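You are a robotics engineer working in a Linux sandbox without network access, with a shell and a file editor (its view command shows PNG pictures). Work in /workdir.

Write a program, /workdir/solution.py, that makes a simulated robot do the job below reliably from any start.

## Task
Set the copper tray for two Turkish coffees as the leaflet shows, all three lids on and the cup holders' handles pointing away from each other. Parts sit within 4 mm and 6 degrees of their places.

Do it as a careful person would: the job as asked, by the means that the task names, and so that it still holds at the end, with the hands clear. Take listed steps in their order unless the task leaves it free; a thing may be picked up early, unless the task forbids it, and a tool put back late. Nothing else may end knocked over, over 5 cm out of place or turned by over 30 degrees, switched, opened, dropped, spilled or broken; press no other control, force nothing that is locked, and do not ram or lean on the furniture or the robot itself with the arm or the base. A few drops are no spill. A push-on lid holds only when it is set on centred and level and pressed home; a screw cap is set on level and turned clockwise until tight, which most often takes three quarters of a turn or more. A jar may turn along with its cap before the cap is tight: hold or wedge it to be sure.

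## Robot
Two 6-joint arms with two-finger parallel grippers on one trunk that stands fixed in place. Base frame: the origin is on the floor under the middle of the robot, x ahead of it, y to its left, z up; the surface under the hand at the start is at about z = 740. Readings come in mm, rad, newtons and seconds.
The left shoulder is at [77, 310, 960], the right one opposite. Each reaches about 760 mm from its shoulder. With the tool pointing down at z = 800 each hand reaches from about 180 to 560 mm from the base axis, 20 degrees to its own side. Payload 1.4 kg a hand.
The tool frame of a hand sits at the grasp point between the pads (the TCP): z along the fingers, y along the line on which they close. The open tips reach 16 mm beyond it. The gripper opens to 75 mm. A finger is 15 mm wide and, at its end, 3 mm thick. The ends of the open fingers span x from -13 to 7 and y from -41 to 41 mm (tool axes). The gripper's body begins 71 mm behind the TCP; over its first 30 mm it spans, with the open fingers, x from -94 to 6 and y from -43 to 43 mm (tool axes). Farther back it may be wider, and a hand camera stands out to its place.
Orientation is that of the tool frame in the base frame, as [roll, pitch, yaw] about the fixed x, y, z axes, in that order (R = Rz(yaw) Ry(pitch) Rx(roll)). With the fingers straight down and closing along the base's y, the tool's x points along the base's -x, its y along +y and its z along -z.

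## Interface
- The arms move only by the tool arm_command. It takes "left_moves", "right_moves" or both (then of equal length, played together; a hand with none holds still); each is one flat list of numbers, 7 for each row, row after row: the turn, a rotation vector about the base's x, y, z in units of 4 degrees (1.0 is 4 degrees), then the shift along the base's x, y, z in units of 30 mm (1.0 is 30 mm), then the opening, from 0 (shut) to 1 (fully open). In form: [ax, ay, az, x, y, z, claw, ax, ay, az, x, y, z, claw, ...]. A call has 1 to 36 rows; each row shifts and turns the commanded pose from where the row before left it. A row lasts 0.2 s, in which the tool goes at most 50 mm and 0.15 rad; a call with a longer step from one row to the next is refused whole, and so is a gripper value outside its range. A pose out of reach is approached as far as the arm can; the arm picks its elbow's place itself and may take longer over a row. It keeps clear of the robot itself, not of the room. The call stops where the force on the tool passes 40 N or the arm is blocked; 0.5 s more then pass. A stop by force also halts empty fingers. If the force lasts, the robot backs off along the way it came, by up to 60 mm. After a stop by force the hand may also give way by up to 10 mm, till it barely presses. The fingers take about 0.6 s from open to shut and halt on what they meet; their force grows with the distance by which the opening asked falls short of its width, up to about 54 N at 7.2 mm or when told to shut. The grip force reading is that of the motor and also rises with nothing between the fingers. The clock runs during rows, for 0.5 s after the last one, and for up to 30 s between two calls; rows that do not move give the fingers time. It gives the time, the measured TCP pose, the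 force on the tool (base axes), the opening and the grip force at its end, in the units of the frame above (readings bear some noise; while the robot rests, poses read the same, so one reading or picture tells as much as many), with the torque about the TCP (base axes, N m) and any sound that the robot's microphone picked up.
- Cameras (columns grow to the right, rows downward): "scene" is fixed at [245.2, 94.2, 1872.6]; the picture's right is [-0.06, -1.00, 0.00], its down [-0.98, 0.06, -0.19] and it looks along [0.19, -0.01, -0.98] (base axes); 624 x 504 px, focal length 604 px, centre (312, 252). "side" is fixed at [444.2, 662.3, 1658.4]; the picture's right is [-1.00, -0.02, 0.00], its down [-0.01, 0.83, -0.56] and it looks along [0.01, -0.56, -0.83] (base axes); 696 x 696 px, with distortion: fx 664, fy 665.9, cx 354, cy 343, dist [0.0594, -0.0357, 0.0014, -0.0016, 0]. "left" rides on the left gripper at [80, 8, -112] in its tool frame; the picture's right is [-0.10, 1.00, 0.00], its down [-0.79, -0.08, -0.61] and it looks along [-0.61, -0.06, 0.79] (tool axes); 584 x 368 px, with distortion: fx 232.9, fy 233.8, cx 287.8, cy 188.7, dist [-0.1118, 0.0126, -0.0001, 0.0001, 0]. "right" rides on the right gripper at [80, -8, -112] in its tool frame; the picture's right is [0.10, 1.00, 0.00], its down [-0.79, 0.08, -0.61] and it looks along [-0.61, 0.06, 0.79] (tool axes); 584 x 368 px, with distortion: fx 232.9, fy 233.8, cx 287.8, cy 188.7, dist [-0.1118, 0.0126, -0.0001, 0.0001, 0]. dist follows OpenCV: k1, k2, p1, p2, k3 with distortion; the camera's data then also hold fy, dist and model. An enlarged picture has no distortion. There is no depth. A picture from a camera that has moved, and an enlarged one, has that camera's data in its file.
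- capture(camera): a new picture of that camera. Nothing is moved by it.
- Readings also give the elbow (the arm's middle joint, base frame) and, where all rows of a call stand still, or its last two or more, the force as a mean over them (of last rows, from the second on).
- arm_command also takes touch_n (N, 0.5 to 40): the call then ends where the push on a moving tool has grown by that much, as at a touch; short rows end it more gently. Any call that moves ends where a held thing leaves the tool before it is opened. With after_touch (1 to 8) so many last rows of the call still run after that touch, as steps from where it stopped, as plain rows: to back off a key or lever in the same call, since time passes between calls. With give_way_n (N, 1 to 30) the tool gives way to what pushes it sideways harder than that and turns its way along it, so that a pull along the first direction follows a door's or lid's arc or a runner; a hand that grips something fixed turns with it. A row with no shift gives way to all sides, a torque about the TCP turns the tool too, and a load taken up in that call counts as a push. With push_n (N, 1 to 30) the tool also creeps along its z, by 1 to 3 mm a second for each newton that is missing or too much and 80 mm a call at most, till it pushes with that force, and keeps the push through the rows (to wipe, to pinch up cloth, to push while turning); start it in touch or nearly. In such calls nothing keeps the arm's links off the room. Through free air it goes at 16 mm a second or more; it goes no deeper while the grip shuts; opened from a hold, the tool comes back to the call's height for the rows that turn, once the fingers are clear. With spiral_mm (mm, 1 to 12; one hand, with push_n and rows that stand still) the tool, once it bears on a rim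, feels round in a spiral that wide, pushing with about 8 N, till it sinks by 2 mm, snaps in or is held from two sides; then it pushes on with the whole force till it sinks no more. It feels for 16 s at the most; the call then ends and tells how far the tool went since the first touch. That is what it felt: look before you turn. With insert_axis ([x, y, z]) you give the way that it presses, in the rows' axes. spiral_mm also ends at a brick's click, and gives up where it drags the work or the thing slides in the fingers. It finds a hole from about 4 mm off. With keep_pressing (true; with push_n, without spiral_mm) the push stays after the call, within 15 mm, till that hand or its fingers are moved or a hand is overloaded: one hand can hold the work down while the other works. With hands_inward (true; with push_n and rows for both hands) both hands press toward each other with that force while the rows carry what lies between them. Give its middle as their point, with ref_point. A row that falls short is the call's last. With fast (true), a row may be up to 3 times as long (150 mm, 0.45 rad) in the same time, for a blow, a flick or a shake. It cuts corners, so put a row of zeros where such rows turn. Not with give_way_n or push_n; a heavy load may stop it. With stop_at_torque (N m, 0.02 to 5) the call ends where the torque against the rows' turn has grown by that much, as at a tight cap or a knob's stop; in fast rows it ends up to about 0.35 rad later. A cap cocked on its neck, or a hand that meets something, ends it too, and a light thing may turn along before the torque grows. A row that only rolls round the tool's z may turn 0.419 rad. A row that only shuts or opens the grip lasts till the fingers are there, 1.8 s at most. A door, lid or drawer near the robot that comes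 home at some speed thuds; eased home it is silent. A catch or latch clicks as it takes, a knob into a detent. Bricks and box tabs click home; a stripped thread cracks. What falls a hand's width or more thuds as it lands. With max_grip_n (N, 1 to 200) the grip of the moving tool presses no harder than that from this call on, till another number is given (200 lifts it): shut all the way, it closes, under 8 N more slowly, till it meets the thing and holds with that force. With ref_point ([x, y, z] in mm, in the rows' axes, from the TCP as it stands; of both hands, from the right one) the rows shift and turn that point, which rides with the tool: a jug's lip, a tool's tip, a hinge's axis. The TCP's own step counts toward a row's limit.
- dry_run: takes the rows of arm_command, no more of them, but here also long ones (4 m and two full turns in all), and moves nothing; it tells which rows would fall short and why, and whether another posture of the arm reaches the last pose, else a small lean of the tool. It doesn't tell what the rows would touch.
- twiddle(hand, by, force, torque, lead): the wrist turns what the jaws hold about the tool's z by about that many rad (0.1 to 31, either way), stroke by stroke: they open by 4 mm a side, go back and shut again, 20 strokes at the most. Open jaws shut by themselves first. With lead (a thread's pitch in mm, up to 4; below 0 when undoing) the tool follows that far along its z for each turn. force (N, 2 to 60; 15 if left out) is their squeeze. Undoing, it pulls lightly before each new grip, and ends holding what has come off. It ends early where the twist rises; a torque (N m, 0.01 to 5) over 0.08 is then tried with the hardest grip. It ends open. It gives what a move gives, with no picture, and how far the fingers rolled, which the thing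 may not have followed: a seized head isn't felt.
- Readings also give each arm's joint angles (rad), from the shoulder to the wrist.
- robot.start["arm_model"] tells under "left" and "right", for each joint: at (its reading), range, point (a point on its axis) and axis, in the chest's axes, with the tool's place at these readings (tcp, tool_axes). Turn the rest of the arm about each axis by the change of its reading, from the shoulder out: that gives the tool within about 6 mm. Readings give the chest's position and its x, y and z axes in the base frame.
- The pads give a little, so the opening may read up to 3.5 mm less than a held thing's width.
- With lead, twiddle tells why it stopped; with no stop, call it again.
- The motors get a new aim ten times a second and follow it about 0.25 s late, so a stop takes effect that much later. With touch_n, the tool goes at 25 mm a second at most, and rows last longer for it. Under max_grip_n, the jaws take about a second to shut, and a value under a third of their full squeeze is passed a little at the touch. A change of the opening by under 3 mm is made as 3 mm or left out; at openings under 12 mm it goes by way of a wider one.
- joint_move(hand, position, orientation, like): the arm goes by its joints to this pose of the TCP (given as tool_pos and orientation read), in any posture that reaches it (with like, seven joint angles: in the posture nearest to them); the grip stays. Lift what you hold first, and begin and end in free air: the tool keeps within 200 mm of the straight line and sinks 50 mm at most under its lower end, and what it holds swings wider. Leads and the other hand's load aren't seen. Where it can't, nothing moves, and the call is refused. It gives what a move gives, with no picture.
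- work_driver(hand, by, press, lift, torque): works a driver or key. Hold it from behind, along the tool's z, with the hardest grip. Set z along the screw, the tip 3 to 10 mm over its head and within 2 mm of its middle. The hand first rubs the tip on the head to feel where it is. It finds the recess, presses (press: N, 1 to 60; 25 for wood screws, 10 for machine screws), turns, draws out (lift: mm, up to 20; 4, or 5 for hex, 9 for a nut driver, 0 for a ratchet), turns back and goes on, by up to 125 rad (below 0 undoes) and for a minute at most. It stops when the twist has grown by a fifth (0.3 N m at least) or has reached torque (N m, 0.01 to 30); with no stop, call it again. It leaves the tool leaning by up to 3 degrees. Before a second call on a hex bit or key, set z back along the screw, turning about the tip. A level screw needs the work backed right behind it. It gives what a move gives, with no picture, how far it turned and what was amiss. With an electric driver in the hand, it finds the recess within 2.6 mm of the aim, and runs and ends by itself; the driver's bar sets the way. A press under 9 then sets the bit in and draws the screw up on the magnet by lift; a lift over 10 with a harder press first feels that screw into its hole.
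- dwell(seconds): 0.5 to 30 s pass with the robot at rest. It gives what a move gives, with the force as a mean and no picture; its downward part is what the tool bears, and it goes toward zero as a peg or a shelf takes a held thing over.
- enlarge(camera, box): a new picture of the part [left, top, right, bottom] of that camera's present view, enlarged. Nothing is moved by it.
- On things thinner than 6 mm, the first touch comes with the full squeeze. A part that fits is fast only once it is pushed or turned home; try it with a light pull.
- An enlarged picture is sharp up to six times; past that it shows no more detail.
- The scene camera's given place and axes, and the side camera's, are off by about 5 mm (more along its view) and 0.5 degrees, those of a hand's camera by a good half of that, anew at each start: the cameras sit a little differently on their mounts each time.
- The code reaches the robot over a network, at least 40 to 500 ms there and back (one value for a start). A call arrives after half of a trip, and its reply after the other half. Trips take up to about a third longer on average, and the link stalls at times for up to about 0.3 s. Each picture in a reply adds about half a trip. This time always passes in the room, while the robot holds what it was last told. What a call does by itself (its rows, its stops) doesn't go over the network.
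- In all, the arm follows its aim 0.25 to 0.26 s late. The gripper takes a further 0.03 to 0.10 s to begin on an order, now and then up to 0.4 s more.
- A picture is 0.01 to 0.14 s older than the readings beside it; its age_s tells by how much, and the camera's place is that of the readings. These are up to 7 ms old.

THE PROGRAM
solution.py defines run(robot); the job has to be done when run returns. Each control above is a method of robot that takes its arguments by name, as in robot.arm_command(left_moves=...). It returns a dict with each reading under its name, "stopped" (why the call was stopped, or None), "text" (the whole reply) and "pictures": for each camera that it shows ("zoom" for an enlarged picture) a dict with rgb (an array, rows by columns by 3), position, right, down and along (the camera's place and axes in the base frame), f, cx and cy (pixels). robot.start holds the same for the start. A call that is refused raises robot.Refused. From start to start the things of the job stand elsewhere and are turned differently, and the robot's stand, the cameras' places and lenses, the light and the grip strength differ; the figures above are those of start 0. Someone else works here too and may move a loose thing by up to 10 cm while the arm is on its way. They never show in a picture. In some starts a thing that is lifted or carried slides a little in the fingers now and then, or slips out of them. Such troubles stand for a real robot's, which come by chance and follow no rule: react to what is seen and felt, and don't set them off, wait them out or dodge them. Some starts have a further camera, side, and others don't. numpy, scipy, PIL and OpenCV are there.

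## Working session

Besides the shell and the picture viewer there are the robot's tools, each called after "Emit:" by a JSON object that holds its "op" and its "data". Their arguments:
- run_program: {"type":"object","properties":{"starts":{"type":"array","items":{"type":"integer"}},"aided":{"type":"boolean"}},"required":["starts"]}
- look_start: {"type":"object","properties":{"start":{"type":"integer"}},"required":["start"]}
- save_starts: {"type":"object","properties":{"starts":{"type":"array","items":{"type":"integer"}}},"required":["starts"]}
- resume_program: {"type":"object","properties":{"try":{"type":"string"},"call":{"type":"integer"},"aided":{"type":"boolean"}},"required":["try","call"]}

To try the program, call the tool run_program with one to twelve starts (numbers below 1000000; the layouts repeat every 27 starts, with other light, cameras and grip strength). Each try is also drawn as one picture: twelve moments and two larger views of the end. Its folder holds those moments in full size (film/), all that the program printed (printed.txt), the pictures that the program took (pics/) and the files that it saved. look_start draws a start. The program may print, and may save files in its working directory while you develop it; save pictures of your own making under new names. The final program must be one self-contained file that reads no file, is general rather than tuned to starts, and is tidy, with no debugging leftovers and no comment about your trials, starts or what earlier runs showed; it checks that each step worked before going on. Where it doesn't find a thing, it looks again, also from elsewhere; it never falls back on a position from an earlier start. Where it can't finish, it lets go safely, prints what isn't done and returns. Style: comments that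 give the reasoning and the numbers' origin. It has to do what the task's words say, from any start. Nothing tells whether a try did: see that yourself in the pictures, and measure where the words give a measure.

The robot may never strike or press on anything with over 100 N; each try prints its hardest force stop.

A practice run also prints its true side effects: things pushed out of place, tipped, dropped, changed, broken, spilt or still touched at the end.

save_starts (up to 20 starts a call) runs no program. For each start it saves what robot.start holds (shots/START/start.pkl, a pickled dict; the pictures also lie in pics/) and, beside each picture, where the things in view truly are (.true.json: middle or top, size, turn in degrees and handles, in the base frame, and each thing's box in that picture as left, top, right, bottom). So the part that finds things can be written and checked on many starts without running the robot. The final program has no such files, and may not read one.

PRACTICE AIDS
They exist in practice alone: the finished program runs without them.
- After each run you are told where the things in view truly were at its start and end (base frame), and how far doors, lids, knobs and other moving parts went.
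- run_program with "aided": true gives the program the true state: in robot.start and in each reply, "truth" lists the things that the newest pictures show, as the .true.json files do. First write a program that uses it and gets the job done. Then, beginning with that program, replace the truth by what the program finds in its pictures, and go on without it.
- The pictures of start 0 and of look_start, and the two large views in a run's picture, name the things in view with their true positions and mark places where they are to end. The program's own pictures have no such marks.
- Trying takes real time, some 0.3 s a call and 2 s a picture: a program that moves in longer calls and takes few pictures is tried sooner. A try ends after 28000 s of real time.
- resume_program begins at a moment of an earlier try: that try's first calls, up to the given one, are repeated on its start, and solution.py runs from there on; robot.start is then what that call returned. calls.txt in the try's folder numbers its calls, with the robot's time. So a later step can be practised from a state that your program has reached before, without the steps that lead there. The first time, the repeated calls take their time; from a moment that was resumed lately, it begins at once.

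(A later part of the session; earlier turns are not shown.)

Emit:
{"op": "run_program", "data": {"starts": [119,120,121,122,123,124,125]}}

```text
start 119: the program ran to its end; ended at 1101 s after 614 calls; force stops 0; side effects: none; picture: runs/050_start119/film.png
truly, at the start (base frame, mm): copper coffee tray middle [505.0, 65.0, 747.0], turned -90.0 degrees; metal saucer middle [407.0, 355.0, 756.0], turned -109.0 degrees; cup holder middle [397.0, 479.0, 766.0], turned 22.0 degrees; porcelain cup middle [550.0, 300.0, 770.0], turned -90.0 degrees; small cup lid middle [558.0, 444.0, 770.0], turned -75.0 degrees; small water glass middle [677.0, 433.0, 784.0], turned -114.0 degrees; metal saucer middle [413.0, -172.0, 756.0], turned 179.0 degrees; cup holder middle [379.0, -318.0, 764.0], turned 106.0 degrees; porcelain cup middle [547.0, -144.0, 770.0], turned 36.0 degrees; small cup lid middle [550.0, -280.0, 770.0], turned -90.0 degrees; small water glass middle [639.0, -305.0, 784.0], turned -166.0 degrees; footed sweet bowl middle [643.0, 305.0, 770.0], turned -90.0 degrees; large sweet lid middle [647.0, -185.0, 776.0], turned -166.0 degrees; cup board middle [545.0, 355.0, 744.0], turned -90.0 degrees
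truly, at the end (base frame, mm): copper coffee tray middle [505.0, 65.0, 747.0], turned -90.0 degrees; metal saucer middle [467.0, -22.0, 752.0], turned -142.0 degrees; cup holder middle [467.0, 163.0, 769.0], turned 90.0 degrees; porcelain cup middle [468.0, 154.0, 784.0], turned 55.0 degrees; small cup lid middle [468.0, 153.0, 823.0], turned 35.0 degrees; small water glass middle [563.0, 148.0, 780.0], turned -160.0 degrees; metal saucer middle [467.0, 154.0, 752.0], turned -54.0 degrees; cup holder middle [467.0, -31.0, 769.0], turned -89.0 degrees; porcelain cup middle [468.0, -22.0, 784.0], turned 20.0 degrees; small cup lid middle [467.0, -23.0, 823.0], turned -55.0 degrees; small water glass middle [562.0, -18.0, 780.0], turned 169.0 degrees; footed sweet bowl middle [540.0, 65.0, 766.0], turned -180.0 degrees; large sweet lid middle [539.0, 65.0, 810.0], turned -132.0 degrees
Done: the tray is set.

start 120: the program ran to its end; ended at 939 s after 640 calls; force stops 0; side effects: none; picture: runs/050_start120/film.png
truly, at the start (base frame, mm): copper coffee tray middle [509.0, -30.0, 747.0], turned -93.0 degrees; metal saucer middle [438.0, 224.0, 756.0], turned 121.0 degrees; cup holder middle [395.0, 405.0, 763.0], turned 61.0 degrees; porcelain cup middle [565.0, 234.0, 770.0], turned 176.0 degrees; small cup lid middle [558.0, 341.0, 770.0], turned -60.0 degrees; small water glass middle [653.0, 295.0, 784.0], turned -109.0 degrees; metal saucer middle [389.0, -263.0, 753.0], turned -120.0 degrees; cup holder middle [375.0, -387.0, 763.0], turned -129.0 degrees; porcelain cup middle [550.0, -270.0, 770.0], turned -90.0 degrees; small cup lid middle [522.0, -393.0, 770.0], turned -106.0 degrees; small water glass middle [668.0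, -411.0, 784.0], turned 14.0 degrees; footed sweet bowl middle [633.0, 216.0, 770.0], turned -92.0 degrees; large sweet lid middle [652.0, -304.0, 776.0], turned 151.0 degrees; cup board middle [536.0, 268.0, 744.0], turned -92.0 degrees; teal t-shirt middle [666.0, 511.0, 771.0], its own corners (two of the hem, then the upper outer ends) [[700.0, 483.0, 742.0], [642.0, 494.0, 741.0], [580.0, 479.0, 741.0], [714.0, 548.0, 741.0]], the middle of its top edge [609.0, 526.0, 762.0], 20% lying open; sweets board middle [545.0, -325.0, 744.0], turned -90.0 degrees
truly, at the end (base frame, mm): copper coffee tray middle [509.0, -30.0, 747.0], turned -93.0 degrees; metal saucer middle [476.0, 59.0, 752.0], turned 131.0 degrees; cup holder middle [477.0, 68.0, 769.0], turned 88.0 degrees; porcelain cup middle [477.0, 60.0, 784.0], turned -53.0 degrees; small cup lid middle [477.0, 60.0, 823.0], turned -78.0 degrees; small water glass middle [571.0, 48.0, 780.0], turned -171.0 degrees; metal saucer middle [467.0, -117.0, 752.0], turned -82.0 degrees; cup holder middle [466.0, -125.0, 769.0], turned -94.0 degrees; porcelain cup middle [466.0, -115.0, 784.0], turned -63.0 degrees; small cup lid middle [466.0, -115.0, 823.0], turned -121.0 degrees; small water glass middle [563.0, -115.0, 780.0], turned -4.0 degrees; footed sweet bowl middle [545.0, -31.0, 766.0], turned -169.0 degrees; large sweet lid middle [546.0, -31.0, 810.0], turned 162.0 degrees
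Done: the tray is set.

start 121: the program ran to its end; ended at 1007 s after 687 calls; force stops 0; side effects: none; picture: runs/050_start121/film.png
truly, at the start (base frame, mm): copper coffee tray middle [442.0, -49.0, 747.0], turned 180.0 degrees; metal saucer middle [438.0, 149.0, 756.0], turned 75.0 degrees; cup holder middle [413.0, 352.0, 769.0], turned -90.0 degrees; porcelain cup middle [554.0, 214.0, 770.0], turned -33.0 degrees; small cup lid middle [545.0, 300.0, 770.0], turned -93.0 degrees; small water glass middle [615.0, 347.0, 784.0], turned 68.0 degrees; metal saucer middle [405.0, -249.0, 756.0], turned 37.0 degrees; cup holder middle [317.0, -429.0, 761.0], turned -107.0 degrees; porcelain cup middle [642.0, -160.0, 762.0], turned -162.0 degrees; small cup lid middle [524.0, -390.0, 770.0], turned -91.0 degrees; small water glass middle [612.0, -420.0, 784.0], turned 19.0 degrees; footed sweet bowl middle [632.0, 190.0, 770.0], turned -93.0 degrees; large sweet lid middle [655.0, -312.0, 776.0], turned 67.0 degrees; sweets board middle [520.0, -335.0, 744.0], turned -91.0 degrees; cup board middle [537.0, 246.0, 744.0], turned -93.0 degrees; teal t-shirt middle [666.0, 511.0, 771.0], its own corners (two of the hem, then the upper outer ends) [[700.0, 483.0, 742.0], [642.0, 494.0, 741.0], [580.0, 479.0, 741.0], [714.0, 548.0, 741.0]], the middle of its top edge [609.0, 526.0, 762.0], 20% lying open
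truly, at the end (base frame, mm): copper coffee tray middle [442.0, -50.0, 747.0], turned 180.0 degrees; metal saucer middle [354.0, -12.0, 752.0], turned -8.0 degrees; cup holder middle [345.0, -11.0, 769.0], turned -180.0 degrees; porcelain cup middle [354.0, -12.0, 784.0], turned 147.0 degrees; small cup lid middle [354.0, -12.0, 823.0], turned -164.0 degrees; small water glass middle [361.0, -107.0, 780.0], turned -55.0 degrees; metal saucer middle [531.0, -12.0, 752.0], turned 42.0 degrees; cup holder middle [540.0, -12.0, 769.0], turned -1.0 degrees; porcelain cup middle [530.0, -12.0, 784.0], turned -102.0 degrees; small cup lid middle [529.0, -12.0, 823.0], turned -90.0 degrees; small water glass middle [523.0, -108.0, 780.0], turned 18.0 degrees; footed sweet bowl middle [442.0, -85.0, 766.0], turned -37.0 degrees; large sweet lid middle [441.0, -84.0, 810.0], turned -9.0 degrees
Done: the tray is set.

start 122: the program ran to its end; ended at 976 s after 607 calls; force stops 0; side effects: none; picture: runs/050_start122/film.png
truly, at the start (base frame, mm): copper coffee tray middle [453.0, 120.0, 747.0], turned -177.0 degrees; metal saucer middle [457.0, 310.0, 756.0], turned -90.0 degrees; cup holder middle [382.0, 442.0, 763.0], turned -126.0 degrees; porcelain cup middle [560.0, 343.0, 770.0], turned -176.0 degrees; small cup lid middle [509.0, 455.0, 770.0], turned 3.0 degrees; small water glass middle [670.0, 455.0, 784.0], turned -38.0 degrees; metal saucer middle [418.0, -209.0, 756.0], turned 17.0 degrees; cup holder middle [423.0, -332.0, 769.0], turned -143.0 degrees; porcelain cup middle [526.0, -80.0, 762.0], turned -117.0 degrees; small cup lid middle [558.0, -322.0, 770.0], turned -10.0 degrees; small water glass middle [571.0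, -216.0, 784.0], turned 171.0 degrees; footed sweet bowl middle [675.0, 368.0, 770.0], turned -99.0 degrees; large sweet lid middle [656.0, -92.0, 772.0], turned 171.0 degrees; cup board middle [545.0, 355.0, 744.0], turned -90.0 degrees; sweets board middle [545.0, -225.0, 744.0], turned -90.0 degrees
truly, at the end (base frame, mm): copper coffee tray middle [453.0, 120.0, 747.0], turned -177.0 degrees; metal saucer middle [539.0, 162.0, 752.0], turned -124.0 degrees; cup holder middle [547.0, 164.0, 769.0], turned 4.0 degrees; porcelain cup middle [538.0, 163.0, 784.0], turned -48.0 degrees; small cup lid middle [538.0, 164.0, 823.0], turned -178.0 degrees; small water glass middle [539.0, 68.0, 780.0], turned -129.0 degrees; metal saucer middle [364.0, 153.0, 752.0], turned 126.0 degrees; cup holder middle [355.0, 153.0, 769.0], turned -177.0 degrees; porcelain cup middle [363.0, 153.0, 784.0], turned -108.0 degrees; small cup lid middle [362.0, 153.0, 823.0], turned -32.0 degrees; small water glass middle [375.0, 57.0, 780.0], turned 105.0 degrees; footed sweet bowl middle [455.0, 83.0, 766.0], turned 144.0 degrees; large sweet lid middle [455.0, 84.0, 810.0], turned 126.0 degrees
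Done: the tray is set.

start 123: the program ran to its end; ended at 1046 s after 687 calls; force stops 0; side effects: none; picture: runs/050_start123/film.png
truly, at the start (base frame, mm): copper coffee tray middle [522.0, 17.0, 747.0], turned -91.0 degrees; metal saucer middle [430.0, 309.0, 756.0], turned 19.0 degrees; cup holder middle [467.0, 473.0, 761.0], turned -34.0 degrees; porcelain cup middle [542.0, 241.0, 770.0], turned -90.0 degrees; small cup lid middle [545.0, 311.0, 770.0], turned -10.0 degrees; small water glass middle [624.0, 339.0, 784.0], turned -166.0 degrees; metal saucer middle [397.0, -233.0, 755.0], turned 171.0 degrees; cup holder middle [430.0, -347.0, 769.0], turned -118.0 degrees; porcelain cup middle [548.0, -243.0, 770.0], turned -24.0 degrees; small cup lid middle [546.0, -359.0, 770.0], turned 73.0 degrees; small water glass middle [711.0, -445.0, 760.0], turned -158.0 degrees; footed sweet bowl middle [635.0, 246.0, 770.0], turned -90.0 degrees; large sweet lid middle [641.0, -198.0, 776.0], turned 43.0 degrees; cup board middle [537.0, 296.0, 744.0], turned -90.0 degrees; teal t-shirt middle [666.0, 561.0, 771.0], its own corners (two of the hem, then the upper outer ends) [[700.0, 533.0, 742.0], [642.0, 544.0, 741.0], [580.0, 529.0, 741.0], [714.0, 598.0, 741.0]], the middle of its top edge [609.0, 576.0, 762.0], 20% lying open; sweets board middle [545.0, -275.0, 744.0], turned -90.0 degrees
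truly, at the end (base frame, mm): copper coffee tray middle [522.0, 17.0, 747.0], turned -91.0 degrees; metal saucer middle [486.0, 108.0, 752.0], turned 28.0 degrees; cup holder middle [487.0, 115.0, 769.0], turned 89.0 degrees; porcelain cup middle [486.0, 105.0, 784.0], turned 68.0 degrees; small cup lid middle [487.0, 106.0, 823.0], turned -11.0 degrees; small water glass middle [581.0, 99.0, 780.0], turned 94.0 degrees; metal saucer middle [483.0, -70.0, 752.0], turned -136.0 degrees; cup holder middle [484.0, -79.0, 769.0], turned -92.0 degrees; porcelain cup middle [484.0, -71.0, 784.0], turned -153.0 degrees; small cup lid middle [485.0, -70.0, 823.0], turned -17.0 degrees; small water glass middle [580.0, -66.0, 780.0], turned -6.0 degrees; footed sweet bowl middle [556.0, 16.0, 766.0], turned -167.0 degrees; large sweet lid middle [556.0, 16.0, 810.0], turned 15.0 degrees
Done: the tray is set.

start 124: the program ran to its end; ended at 1304 s after 691 calls; force stops 0; side effects: none; picture: runs/050_start124/film.png
truly, at the start (base frame, mm): copper coffee tray middle [505.0, 65.0, 747.0], turned -90.0 degrees; metal saucer middle [440.0, 324.0, 756.0], turned -93.0 degrees; cup holder middle [422.0, 437.0, 769.0], turned -115.0 degrees; porcelain cup middle [533.0, 309.0, 770.0], turned -93.0 degrees; small cup lid middle [539.0, 418.0, 770.0], turned -93.0 degrees; small water glass middle [637.0, 448.0, 784.0], turned -118.0 degrees; metal saucer middle [457.0, -180.0, 756.0], turned -90.0 degrees; cup holder middle [314.0, -143.0, 761.0], turned 147.0 degrees; porcelain cup middle [550.0, -170.0, 770.0], turned -90.0 degrees; small cup lid middle [512.0, -328.0, 770.0], turned -117.0 degrees; small water glass middle [661.0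, -304.0, 784.0], turned 19.0 degrees; footed sweet bowl middle [616.0, 362.0, 770.0], turned -81.0 degrees; large sweet lid middle [679.0, -199.0, 776.0], turned -155.0 degrees; sweets board middle [545.0, -225.0, 744.0], turned -90.0 degrees; cup board middle [531.0, 364.0, 744.0], turned -93.0 degrees
truly, at the end (base frame, mm): copper coffee tray middle [505.0, 65.0, 747.0], turned -90.0 degrees; metal saucer middle [468.0, 153.0, 752.0], turned -75.0 degrees; cup holder middle [468.0, 162.0, 769.0], turned 90.0 degrees; porcelain cup middle [468.0, 153.0, 784.0], turned 67.0 degrees; small cup lid middle [467.0, 152.0, 823.0], turned 34.0 degrees; small water glass middle [563.0, 148.0, 780.0], turned 118.0 degrees; metal saucer middle [468.0, -24.0, 752.0], turned -89.0 degrees; cup holder middle [467.0, -34.0, 769.0], turned -90.0 degrees; porcelain cup middle [468.0, -24.0, 784.0], turned 136.0 degrees; small cup lid middle [467.0, -24.0, 823.0], turned -85.0 degrees; small water glass middle [562.0, -17.0, 780.0], turned -9.0 degrees; footed sweet bowl middle [540.0, 65.0, 766.0], turned -170.0 degrees; large sweet lid middle [539.0, 65.0, 810.0], turned -138.0 degrees
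Trouble: the right arm was stopped: stopped in row 10 (right hand): the held thing left the tool; the commanded pose is now the measured one
Done: the tray is set.

start 125: the program ran to its end; ended at 927 s after 634 calls; force stops 0; side effects: none; picture: runs/050_start125/film.png
truly, at the start (base frame, mm): copper coffee tray middle [505.0, -35.0, 747.0], turned -90.0 degrees; metal saucer middle [414.0, 195.0, 756.0], turned -62.0 degrees; cup holder middle [416.0, 402.0, 761.0], turned 92.0 degrees; porcelain cup middle [558.0, 216.0, 770.0], turned 172.0 degrees; small cup lid middle [569.0, 348.0, 770.0], turned -15.0 degrees; small water glass middle [645.0, 351.0, 784.0], turned -111.0 degrees; metal saucer middle [411.0, -263.0, 756.0], turned -73.0 degrees; cup holder middle [380.0, -410.0, 763.0], turned 132.0 degrees; porcelain cup middle [550.0, -270.0, 770.0], turned -90.0 degrees; small cup lid middle [515.0, -448.0, 768.0], turned 96.0 degrees; small water glass middle [666.0, -385.0, 784.0], turned -37.0 degrees; footed sweet bowl middle [643.0, 205.0, 770.0], turned -90.0 degrees; large sweet lid middle [643.0, -275.0, 776.0], turned -90.0 degrees; sweets board middle [545.0, -325.0, 744.0], turned -90.0 degrees; cup board middle [545.0, 255.0, 744.0], turned -90.0 degrees; teal t-shirt middle [666.0, 511.0, 771.0], its own corners (two of the hem, then the upper outer ends) [[700.0, 483.0, 742.0], [642.0, 494.0, 741.0], [580.0, 479.0, 741.0], [714.0, 548.0, 741.0]], the middle of its top edge [609.0, 526.0, 762.0], 20% lying open
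truly, at the end (base frame, mm): copper coffee tray middle [505.0, -35.0, 747.0], turned -90.0 degrees; metal saucer middle [468.0, 54.0, 752.0], turned -44.0 degrees; cup holder middle [468.0, 63.0, 769.0], turned 89.0 degrees; porcelain cup middle [469.0, 53.0, 784.0], turned -63.0 degrees; small cup lid middle [468.0, 53.0, 823.0], turned -53.0 degrees; small water glass middle [563.0, 47.0, 780.0], turned -166.0 degrees; metal saucer middle [468.0, -124.0, 752.0], turned -75.0 degrees; cup holder middle [468.0, -132.0, 769.0], turned -89.0 degrees; porcelain cup middle [468.0, -123.0, 784.0], turned -70.0 degrees; small cup lid middle [469.0, -123.0, 823.0], turned 122.0 degrees; small water glass middle [564.0, -115.0, 780.0], turned -67.0 degrees; footed sweet bowl middle [540.0, -34.0, 766.0], turned -116.0 degrees; large sweet lid middle [540.0, -34.0, 810.0], turned -95.0 degrees
Done: the tray is set.
```

```bash
cd /workdir; cmp solution.py final_v2.py && echo same; cat dev/chk.py; python dev/chk.py <<'EOF'
119: 505 65 -90, 467 -22, 467 163 90, 468 154, 468 153, 563 148, 467 154, 467 -31 -89, 468 -22, 467 -23, 562 -18, 540 65, 539 65
120: 509 -30 -93, 476 59, 477 68 88, 477 60, 477 60, 571 48, 467 -117, 466 -125 -94, 466 -115, 466 -115, 563 -115, 545 -31, 546 -31
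121: 442 -50 180, 354 -12, 345 -11 -180, 354 -12, 354 -12, 361 -107, 531 -12, 540 -12 -1, 530 -12, 529 -12, 523 -108, 442 -85, 441 -84
122: 453 120 -177, 539 162, 547 164 4, 538 163, 538 164, 539 68, 364 153, 355 153 -177, 363 153, 362 153, 375 57, 455 83, 455 84
123: 522 17 -91, 486 108, 487 115 89, 486 105, 487 106, 581 99, 483 -70, 484 -79 -92, 484 -71, 485 -70, 580 -66, 556 16, 556 16
124: 505 65 -90, 468 153, 468 162 90, 468 153, 467 152, 563 148, 468 -24, 467 -34 -90, 468 -24, 467 -24, 562 -17, 540 65, 539 65
125: 505 -35 -90, 468 54, 468 63 89, 469 53, 468 53, 563 47, 468 -124, 468 -132 -89, 468 -123, 469 -123, 564 -115, 540 -34, 540 -34
EOF
ls runs | tail -10
```

```text
same
# lines: start: tray x y yaw | x y [yaw for holders] ... in the tool's order
import sys,numpy as np
R={'bowl':(0,35.9),'g-':(-82,57.9),'g+':(82,57.9),'s-':(-88,-38.1),'s+':(88,-38.1)}
for l in sys.stdin:
    if not l.strip(): continue
    n,r=l.split(':'); it=[list(map(float,x.split())) for x in r.split(',')]
    tx,ty,yaw=it[0]; a=np.radians(yaw); M=np.array([[np.cos(a),-np.sin(a)],[np.sin(a),np.cos(a)]])
    errs=[];tw=[]
    for p in it[1:]:
        q=np.array(p[:2])
        if len(p)==3:
            q=q-9.5*np.array([np.cos(np.radians(p[2])),np.sin(np.radians(p[2]))])
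        q=M.T@(q-[tx,ty]); k=min(R,key=lambda k:np.hypot(*(q-R[k]))); errs.append(round(float(np.hypot(*(q-R[k]))),1))
        if len(p)==3: tw.append((p[2]-yaw-(180 if k=='s-' else 0)+180)%360-180)
    print(n,'max',max(errs),errs,'handles',tw)
119 max 1.9 [1.0, 0.5, 1.5, 1.1, 1.0, 1.0, 1.5, 1.5, 0.1, 1.3, 0.9, 1.9] handles [0.0, 1.0]
120 max 1.8 [1.0, 1.8, 1.4, 1.4, 0.9, 1.3, 0.5, 1.0, 1.0, 0.5, 0.9, 1.4] handles [1.0, -1.0]
121 max 2.1 [0.1, 1.0, 0.1, 0.1, 1.3, 1.0, 0.5, 0.1, 1.0, 1.0, 0.9, 2.1] handles [0.0, -1.0]
122 max 1.9 [0.7, 1.5, 1.0, 1.6, 1.9, 1.0, 1.4, 0.5, 1.2, 1.2, 1.2, 0.2] handles [1.0, 0.0]
123 max 2.6 [2.4, 1.4, 0.9, 1.6, 1.1, 0.7, 2.1, 1.8, 2.6, 1.5, 1.9, 1.9] handles [0.0, -1.0]
124 max 1.9 [1.1, 1.2, 1.1, 1.0, 1.0, 1.5, 1.5, 1.5, 1.0, 0.9, 0.9, 1.9] handles [0.0, 0.0]
125 max 2.3 [1.5, 1.1, 2.1, 1.1, 0.1, 1.5, 1.1, 1.1, 2.1, 2.3, 1.3, 1.3] handles [-1.0, 1.0]
049_start116
049_start117
049_start118
050_start119
050_start120
050_start121
050_start122
050_start123
050_start124
050_start125
```

View /workdir/runs/050_start124/film.png

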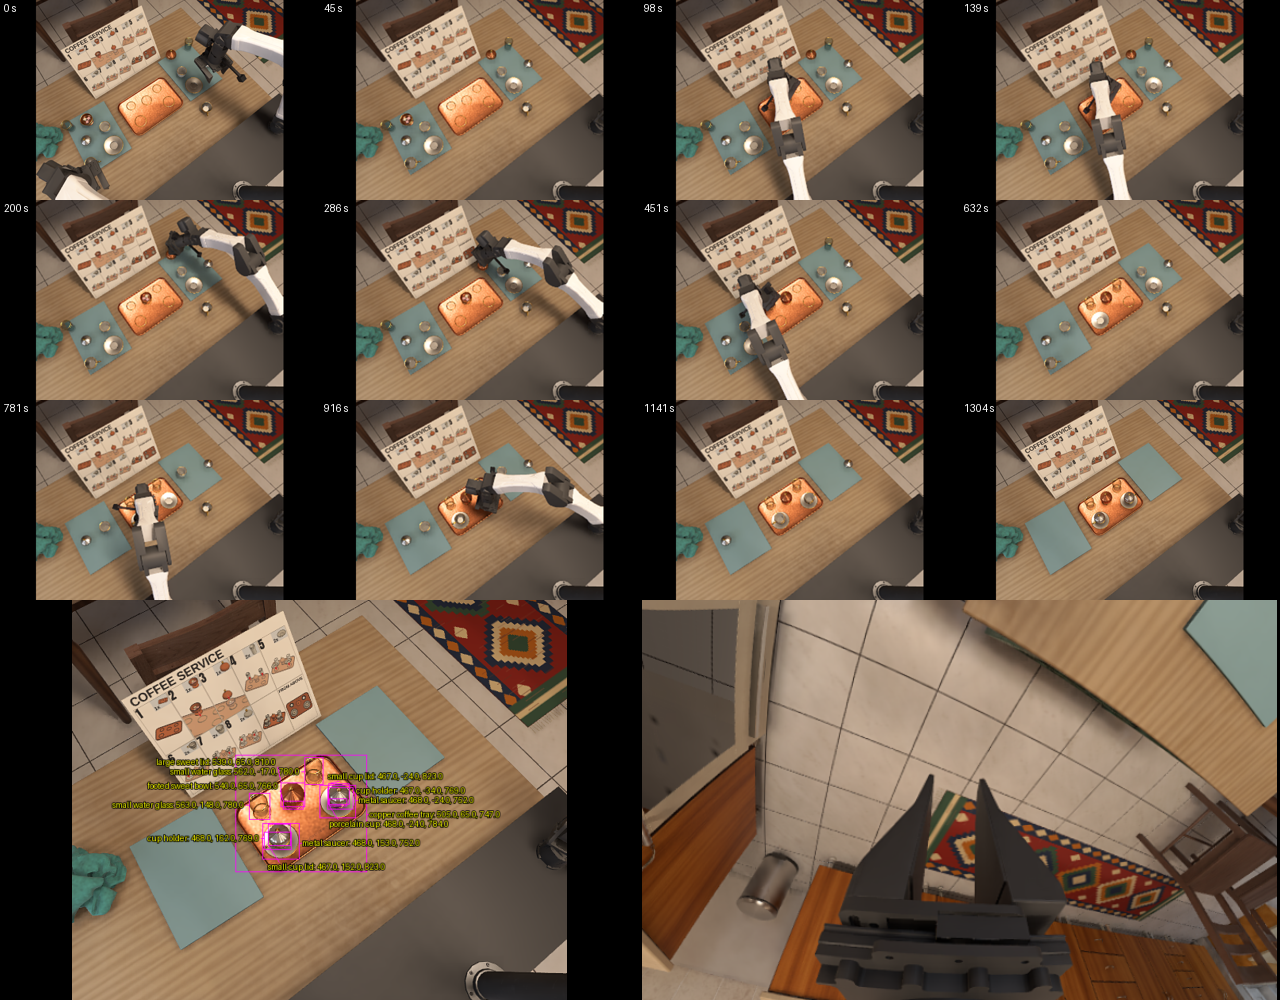

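```bash
cd /workdir; cat runs/050_start124/printed.txt | tail -40; ls runs/050_start124
```

```text
Trouble: the right arm was stopped: stopped in row 10 (right hand): the held thing left the tool; the commanded pose is now the measured one
Done: the tray is set.
calls.txt
film
film.png
pics
printed.txt
solution.py
```

Emit:
{"op": "run_program", "data": {"starts": [126,127,128,129,130,131,132]}}

```text
start 126: the program ran to its end; ended at 946 s after 623 calls; force stops 0; side effects: none; picture: runs/051_start126/film.png
truly, at the start (base frame, mm): copper coffee tray middle [479.0, 62.0, 747.0], turned -164.0 degrees; metal saucer middle [457.0, 310.0, 756.0], turned -90.0 degrees; cup holder middle [354.0, 430.0, 761.0], turned -93.0 degrees; porcelain cup middle [559.0, 309.0, 770.0], turned 82.0 degrees; small cup lid middle [566.0, 391.0, 770.0], turned 114.0 degrees; small water glass middle [653.0, 376.0, 784.0], turned -1.0 degrees; metal saucer middle [430.0, -153.0, 756.0], turned -86.0 degrees; cup holder middle [433.0, -299.0, 769.0], turned -23.0 degrees; porcelain cup middle [550.0, -170.0, 770.0], turned -90.0 degrees; small cup lid middle [567.0, -317.0, 770.0], turned -42.0 degrees; small water glass middle [686.0, -293.0, 784.0], turned 87.0 degrees; footed sweet bowl middle [642.0, 265.0, 770.0], turned 19.0 degrees; large sweet lid middle [640.0, -192.0, 776.0], turned -78.0 degrees; sweets board middle [545.0, -225.0, 744.0], turned -90.0 degrees; cup board middle [545.0, 355.0, 744.0], turned -90.0 degrees
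truly, at the end (base frame, mm): copper coffee tray middle [479.0, 62.0, 747.0], turned -164.0 degrees; metal saucer middle [384.0, 73.0, 752.0], turned -119.0 degrees; cup holder middle [563.0, 125.0, 769.0], turned 15.0 degrees; porcelain cup middle [554.0, 123.0, 784.0], turned 52.0 degrees; small cup lid middle [554.0, 122.0, 823.0], turned 129.0 degrees; small water glass middle [574.0, 28.0, 780.0], turned -56.0 degrees; metal saucer middle [555.0, 122.0, 752.0], turned -48.0 degrees; cup holder middle [376.0, 70.0, 769.0], turned -162.0 degrees; porcelain cup middle [385.0, 74.0, 784.0], turned -60.0 degrees; small cup lid middle [386.0, 73.0, 823.0], turned 24.0 degrees; small water glass middle [415.0, -16.0, 780.0], turned 43.0 degrees; footed sweet bowl middle [489.0, 28.0, 766.0], turned -55.0 degrees; large sweet lid middle [489.0, 28.0, 810.0], turned -88.0 degrees
Done: the tray is set.

start 127: the program ran to its end; ended at 1068 s after 655 calls; force stops 0; side effects: none; picture: runs/051_start127/film.png
truly, at the start (base frame, mm): copper coffee tray middle [477.0, 77.0, 747.0], turned -8.0 degrees; metal saucer middle [404.0, 313.0, 756.0], turned 13.0 degrees; cup holder middle [393.0, 524.0, 761.0], turned -154.0 degrees; porcelain cup middle [508.0, 284.0, 770.0], turned 32.0 degrees; small cup lid middle [549.0, 433.0, 770.0], turned -1.0 degrees; small water glass middle [679.0, 412.0, 784.0], turned 92.0 degrees; metal saucer middle [452.0, -159.0, 756.0], turned 159.0 degrees; cup holder middle [399.0, -286.0, 769.0], turned -172.0 degrees; porcelain cup middle [564.0, -149.0, 770.0], turned -68.0 degrees; small cup lid middle [562.0, -346.0, 768.0], turned -5.0 degrees; small water glass middle [680.0, -323.0,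 784.0], turned -179.0 degrees; footed sweet bowl middle [634.0, 273.0, 770.0], turned 163.0 degrees; large sweet lid middle [643.0, -175.0, 776.0], turned -90.0 degrees; sweets board middle [545.0, -225.0, 744.0], turned -90.0 degrees; cup board middle [545.0, 355.0, 744.0], turned -90.0 degrees
truly, at the end (base frame, mm): copper coffee tray middle [477.0, 77.0, 747.0], turned -8.0 degrees; metal saucer middle [558.0, 25.0, 752.0], turned -20.0 degrees; cup holder middle [376.0, 54.0, 769.0], turned 172.0 degrees; porcelain cup middle [385.0, 51.0, 784.0], turned -157.0 degrees; small cup lid middle [385.0, 50.0, 823.0], turned -50.0 degrees; small water glass middle [568.0, 122.0, 780.0], turned 98.0 degrees; metal saucer middle [385.0, 53.0, 752.0], turned -171.0 degrees; cup holder middle [568.0, 23.0, 769.0], turned -9.0 degrees; porcelain cup middle [559.0, 26.0, 784.0], turned -127.0 degrees; small cup lid middle [559.0, 26.0, 823.0], turned 85.0 degrees; small water glass middle [403.0, 146.0, 780.0], turned 163.0 degrees; footed sweet bowl middle [482.0, 113.0, 766.0], turned 153.0 degrees; large sweet lid middle [482.0, 113.0, 810.0], turned -54.0 degrees
Done: the tray is set.

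start 128: the program ran to its end; ended at 1090 s after 737 calls; force stops 0; side effects: none; picture: runs/051_start128/film.png
truly, at the start (base frame, mm): copper coffee tray middle [526.0, 67.0, 747.0], turned -89.0 degrees; metal saucer middle [457.0, 310.0, 756.0], turned -90.0 degrees; cup holder middle [415.0, 533.0, 761.0], turned -172.0 degrees; porcelain cup middle [550.0, 300.0, 770.0], turned -90.0 degrees; small cup lid middle [570.0, 441.0, 770.0], turned -180.0 degrees; small water glass middle [669.0, 394.0, 784.0], turned -104.0 degrees; metal saucer middle [397.0, -154.0, 755.0], turned -4.0 degrees; cup holder middle [378.0, -303.0, 763.0], turned 125.0 degrees; porcelain cup middle [544.0, -200.0, 770.0], turned 91.0 degrees; small cup lid middle [587.0, -349.0, 767.0], turned 169.0 degrees; small water glass middle [733.0, -375.0, 760.0], turned -137.0 degrees; footed sweet bowl middle [643.0, 305.0, 770.0], turned -90.0 degrees; large sweet lid middle [626.0, -181.0, 776.0], turned 61.0 degrees; sweets board middle [545.0, -225.0, 744.0], turned -90.0 degrees; cup board middle [545.0, 355.0, 744.0], turned -90.0 degrees
truly, at the end (base frame, mm): copper coffee tray middle [526.0, 67.0, 747.0], turned -89.0 degrees; metal saucer middle [487.0, 156.0, 752.0], turned -61.0 degrees; cup holder middle [487.0, 165.0, 769.0], turned 91.0 degrees; porcelain cup middle [487.0, 155.0, 784.0], turned 64.0 degrees; small cup lid middle [487.0, 155.0, 823.0], turned -74.0 degrees; small water glass middle [582.0, 150.0, 780.0], turned 166.0 degrees; metal saucer middle [491.0, -22.0, 752.0], turned 55.0 degrees; cup holder middle [490.0, -31.0, 769.0], turned -90.0 degrees; porcelain cup middle [490.0, -22.0, 784.0], turned 87.0 degrees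; small cup lid middle [491.0, -23.0, 823.0], turned -10.0 degrees; small water glass middle [586.0, -13.0, 780.0], turned -164.0 degrees; footed sweet bowl middle [562.0, 67.0, 766.0], turned -175.0 degrees; large sweet lid middle [562.0, 66.0, 810.0], turned 72.0 degrees
Trouble: the cup or a thing near it is not where it was
Done: the tray is set.

start 129: the program ran to its end; ended at 876 s after 632 calls; force stops 0; side effects: none; picture: runs/051_start129/film.png
truly, at the start (base frame, mm): copper coffee tray middle [517.0, 16.0, 747.0], turned -90.0 degrees; metal saucer middle [457.0, 260.0, 756.0], turned -90.0 degrees; cup holder middle [440.0, 414.0, 769.0], turned 175.0 degrees; porcelain cup middle [550.0, 250.0, 770.0], turned -90.0 degrees; small cup lid middle [557.0, 391.0, 770.0], turned -60.0 degrees; small water glass middle [680.0, 345.0, 784.0], turned 156.0 degrees; metal saucer middle [398.0, -198.0, 756.0], turned -92.0 degrees; cup holder middle [412.0, -383.0, 769.0], turned -29.0 degrees; porcelain cup middle [499.0, -212.0, 770.0], turned 124.0 degrees; small cup lid middle [550.0, -330.0, 770.0], turned -90.0 degrees; small water glass middle [621.0, -348.0, 784.0], turned 64.0 degrees; footed sweet bowl middle [647.0, 224.0, 770.0], turned 164.0 degrees; large sweet lid middle [643.0, -225.0, 776.0], turned -90.0 degrees; cup board middle [545.0, 305.0, 744.0], turned -90.0 degrees; teal t-shirt middle [666.0, 561.0, 771.0], its own corners (two of the hem, then the upper outer ends) [[700.0, 533.0, 742.0], [642.0, 544.0, 741.0], [580.0, 529.0, 741.0], [714.0, 598.0, 741.0]], the middle of its top edge [609.0, 576.0, 762.0], 20% lying open; sweets board middle [545.0, -275.0, 744.0], turned -90.0 degrees
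truly, at the end (base frame, mm): copper coffee tray middle [517.0, 16.0, 747.0], turned -90.0 degrees; metal saucer middle [480.0, -72.0, 752.0], turned -119.0 degrees; cup holder middle [479.0, 114.0, 769.0], turned 89.0 degrees; porcelain cup middle [478.0, 103.0, 784.0], turned 90.0 degrees; small cup lid middle [479.0, 103.0, 823.0], turned -94.0 degrees; small water glass middle [575.0, 98.0, 780.0], turned 85.0 degrees; metal saucer middle [480.0, 105.0, 752.0], turned -156.0 degrees; cup holder middle [481.0, -82.0, 769.0], turned -89.0 degrees; porcelain cup middle [480.0, -72.0, 784.0], turned 110.0 degrees; small cup lid middle [479.0, -72.0, 823.0], turned 129.0 degrees; small water glass middle [574.0, -67.0, 780.0], turned 94.0 degrees; footed sweet bowl middle [553.0, 16.0, 766.0], turned 133.0 degrees; large sweet lid middle [553.0, 16.0, 810.0], turned -118.0 degrees
Trouble: the bowl lid or a thing near it is not where it was
Done: the tray is set.

start 130: the program ran to its end; ended at 958 s after 673 calls; force stops 0; side effects: none; picture: runs/051_start130/film.png
truly, at the start (base frame, mm): copper coffee tray middle [505.0, 65.0, 747.0], turned -90.0 degrees; metal saucer middle [404.0, 309.0, 756.0], turned 157.0 degrees; cup holder middle [415.0, 456.0, 769.0], turned -32.0 degrees; porcelain cup middle [535.0, 278.0, 770.0], turned -123.0 degrees; small cup lid middle [551.0, 426.0, 770.0], turned 50.0 degrees; small water glass middle [678.0, 411.0, 784.0], turned -24.0 degrees; metal saucer middle [428.0, -196.0, 756.0], turned -34.0 degrees; cup holder middle [314.0, -330.0, 761.0], turned -117.0 degrees; porcelain cup middle [570.0, -195.0, 770.0], turned 11.0 degrees; small cup lid middle [537.0, -333.0, 770.0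], turned -78.0 degrees; small water glass middle [609.0, -328.0, 784.0], turned 167.0 degrees; footed sweet bowl middle [627.0, 269.0, 770.0], turned 149.0 degrees; large sweet lid middle [674.0, -202.0, 776.0], turned 51.0 degrees; sweets board middle [545.0, -225.0, 744.0], turned -90.0 degrees; cup board middle [545.0, 355.0, 744.0], turned -90.0 degrees
truly, at the end (base frame, mm): copper coffee tray middle [505.0, 65.0, 747.0], turned -90.0 degrees; metal saucer middle [466.0, -23.0, 752.0], turned 131.0 degrees; cup holder middle [468.0, 163.0, 769.0], turned 90.0 degrees; porcelain cup middle [468.0, 153.0, 784.0], turned 72.0 degrees; small cup lid middle [467.0, 153.0, 823.0], turned 170.0 degrees; small water glass middle [563.0, 147.0, 780.0], turned -125.0 degrees; metal saucer middle [468.0, 154.0, 752.0], turned 58.0 degrees; cup holder middle [466.0, -31.0, 769.0], turned -88.0 degrees; porcelain cup middle [467.0, -21.0, 784.0], turned 10.0 degrees; small cup lid middle [467.0, -21.0, 823.0], turned -168.0 degrees; small water glass middle [563.0, -16.0, 780.0], turned -133.0 degrees; footed sweet bowl middle [540.0, 66.0, 766.0], turned -23.0 degrees; large sweet lid middle [539.0, 66.0, 810.0], turned 76.0 degrees
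Trouble: the bowl or a thing near it is not where it was
Done: the tray is set.

start 131: the program ran to its end; ended at 1421 s after 808 calls; force stops 0; side effects: none; picture: runs/051_start131/film.png
truly, at the start (base frame, mm): copper coffee tray middle [505.0, 65.0, 747.0], turned -90.0 degrees; metal saucer middle [410.0, 309.0, 756.0], turned -171.0 degrees; cup holder middle [412.0, 449.0, 769.0], turned 121.0 degrees; porcelain cup middle [535.0, 269.0, 770.0], turned 21.0 degrees; small cup lid middle [542.0, 408.0, 770.0], turned 2.0 degrees; small water glass middle [617.0, 423.0, 784.0], turned -84.0 degrees; metal saucer middle [457.0, -180.0, 756.0], turned -90.0 degrees; cup holder middle [285.0, -148.0, 761.0], turned 76.0 degrees; porcelain cup middle [656.0, -35.0, 762.0], turned -2.0 degrees; small cup lid middle [527.0, -296.0, 770.0], turned -2.0 degrees; small water glass middle [678.0, -387.0, 760.0], turned -4.0 degrees; footed sweet bowl middle [628.0, 318.0, 770.0], turned -84.0 degrees; large sweet lid middle [637.0, -203.0, 776.0], turned -143.0 degrees; sweets board middle [545.0, -225.0, 744.0], turned -90.0 degrees; cup board middle [525.0, 357.0, 744.0], turned -84.0 degrees
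truly, at the end (base frame, mm): copper coffee tray middle [505.0, 65.0, 747.0], turned -90.0 degrees; metal saucer middle [466.0, -23.0, 752.0], turned 157.0 degrees; cup holder middle [469.0, 163.0, 769.0], turned 89.0 degrees; porcelain cup middle [467.0, -23.0, 784.0], turned -119.0 degrees; small cup lid middle [469.0, 152.0, 823.0], turned -54.0 degrees; small water glass middle [564.0, 147.0, 780.0], turned -139.0 degrees; metal saucer middle [469.0, 154.0, 752.0], turned -102.0 degrees; cup holder middle [466.0, -32.0, 769.0], turned -92.0 degrees; porcelain cup middle [469.0, 153.0, 784.0], turned 6.0 degrees; small cup lid middle [468.0, -23.0, 823.0], turned -180.0 degrees; small water glass middle [564.0, -17.0, 780.0], turned 104.0 degrees; footed sweet bowl middle [540.0, 65.0, 766.0], turned -145.0 degrees; large sweet lid middle [539.0, 65.0, 810.0], turned -107.0 degrees
Trouble: the right arm was stopped: stopped in row 5 (right hand): the held thing left the tool; the commanded pose is now the measured one
Trouble: the left arm was stopped: stopped in row 8 (left hand): the held thing left the tool; the commanded pose is now the measured one
Done: the tray is set.

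start 132: the program ran to its end; ended at 839 s after 629 calls; force stops 0; side effects: none; picture: runs/051_start132/film.png
truly, at the start (base frame, mm): copper coffee tray middle [482.0, 89.0, 747.0], turned -14.0 degrees; metal saucer middle [404.0, 296.0, 756.0], turned 7.0 degrees; cup holder middle [416.0, 450.0, 769.0], turned 31.0 degrees; porcelain cup middle [550.0, 300.0, 770.0], turned -90.0 degrees; small cup lid middle [550.0, 410.0, 770.0], turned -90.0 degrees; small water glass middle [668.0, 458.0, 784.0], turned -110.0 degrees; metal saucer middle [430.0, -156.0, 756.0], turned 68.0 degrees; cup holder middle [371.0, -325.0, 761.0], turned -114.0 degrees; porcelain cup middle [544.0, -96.0, 764.0], turned -148.0 degrees; small cup lid middle [550.0, -280.0, 770.0], turned -90.0 degrees; small water glass middle [473.0, -319.0, 784.0], turned -155.0 degrees; footed sweet bowl middle [635.0, 318.0, 770.0], turned -175.0 degrees; large sweet lid middle [643.0, -175.0, 776.0], turned -90.0 degrees; sweets board middle [545.0, -225.0, 744.0], turned -90.0 degrees; cup board middle [545.0, 355.0, 744.0], turned -90.0 degrees
truly, at the end (base frame, mm): copper coffee tray middle [482.0, 89.0, 747.0], turned -14.0 degrees; metal saucer middle [389.0, 72.0, 752.0], turned 10.0 degrees; cup holder middle [568.0, 30.0, 769.0], turned -13.0 degrees; porcelain cup middle [558.0, 32.0, 784.0], turned -29.0 degrees; small cup lid middle [558.0, 33.0, 823.0], turned -84.0 degrees; small water glass middle [574.0, 126.0, 780.0], turned -114.0 degrees; metal saucer middle [560.0, 31.0, 752.0], turned 72.0 degrees; cup holder middle [380.0, 74.0, 769.0], turned 166.0 degrees; porcelain cup middle [388.0, 72.0, 784.0], turned -119.0 degrees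; small cup lid middle [389.0, 72.0, 823.0], turned -33.0 degrees; small water glass middle [416.0, 164.0, 780.0], turned -8.0 degrees; footed sweet bowl middle [490.0, 123.0, 766.0], turned 172.0 degrees; large sweet lid middle [490.0, 124.0, 810.0], turned -37.0 degrees
Done: the tray is set.
```

```bash
cd /workdir; cmp solution.py final_v2.py && echo same; python dev/chk.py <<'EOF'
126: 479 62 -164, 384 73, 563 125 15, 554 123, 554 122, 574 28, 555 122, 376 70 -162, 385 74, 386 73, 415 -16, 489 28, 489 28
127: 477 77 -8, 558 25, 376 54 172, 385 51, 385 50, 568 122, 385 53, 568 23 -9, 559 26, 559 26, 403 146, 482 113, 482 113
128: 526 67 -89, 487 156, 487 165 91, 487 155, 487 155, 582 150, 491 -22, 490 -31 -90, 490 -22, 491 -23, 586 -13, 562 67, 562 66
129: 517 16 -90, 480 -72, 479 114 89, 478 103, 479 103, 575 98, 480 105, 481 -82 -89, 480 -72, 479 -72, 574 -67, 553 16, 553 16
130: 505 65 -90, 466 -23, 468 163 90, 468 153, 467 153, 563 147, 468 154, 466 -31 -88, 467 -21, 467 -21, 563 -16, 540 66, 539 66
131: 505 65 -90, 466 -23, 469 163 89, 467 -23, 469 152, 564 147, 469 154, 466 -32 -92, 469 153, 468 -23, 564 -17, 540 65, 539 65
132: 482 89 -14, 389 72, 568 30 -13, 558 32, 558 33, 574 126, 560 31, 380 74 166, 388 72, 389 72, 416 164, 490 123, 490 124
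EOF
grep -H Trouble runs/050_start*/printed.txt runs/051_start*/printed.txt
```

```text
same
126 max 2.5 [1.4, 0.8, 0.9, 1.3, 1.0, 2.1, 1.8, 1.2, 2.5, 1.2, 0.5, 0.5] handles [-1.0, 2.0]
127 max 2.5 [2.2, 1.4, 0.7, 1.6, 2.0, 1.5, 2.5, 1.0, 1.0, 0.9, 0.4, 0.4] handles [0.0, -1.0]
128 max 2.1 [1.8, 1.4, 0.9, 0.9, 0.5, 1.6, 0.6, 0.7, 2.1, 1.2, 0.6, 1.6] handles [0.0, -1.0]
129 max 2.0 [1.1, 0.5, 1.3, 1.0, 0.1, 1.5, 2.0, 1.1, 0.1, 1.3, 0.1, 0.1] handles [-1.0, 1.0]
130 max 2.1 [0.9, 1.2, 1.1, 0.1, 0.1, 1.5, 1.9, 2.0, 2.0, 1.0, 1.3, 2.1] handles [0.0, 2.0]
131 max 2.3 [0.9, 2.0, 0.1, 2.3, 1.1, 2.3, 0.8, 2.1, 1.1, 1.1, 0.9, 1.9] handles [-1.0, -2.0]
132 max 2.4 [2.1, 1.5, 1.3, 2.3, 1.7, 1.8, 2.4, 1.5, 2.1, 1.1, 1.1, 0.7] handles [1.0, 0.0]
runs/050_start124/printed.txt:Trouble: the right arm was stopped: stopped in row 10 (right hand): the held thing left the tool; the commanded pose is now the measured one
runs/051_start128/printed.txt:Trouble: the cup or a thing near it is not where it was
runs/051_start129/printed.txt:Trouble: the bowl lid or a thing near it is not where it was
runs/051_start130/printed.txt:Trouble: the bowl or a thing near it is not where it was
runs/051_start131/printed.txt:Trouble: the right arm was stopped: stopped in row 5 (right hand): the held thing left the tool; the commanded pose is now the measured one
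runs/051_start131/printed.txt:Trouble: the left arm was stopped: stopped in row 8 (left hand): the held thing left the tool; the commanded pose is now the measured one
```

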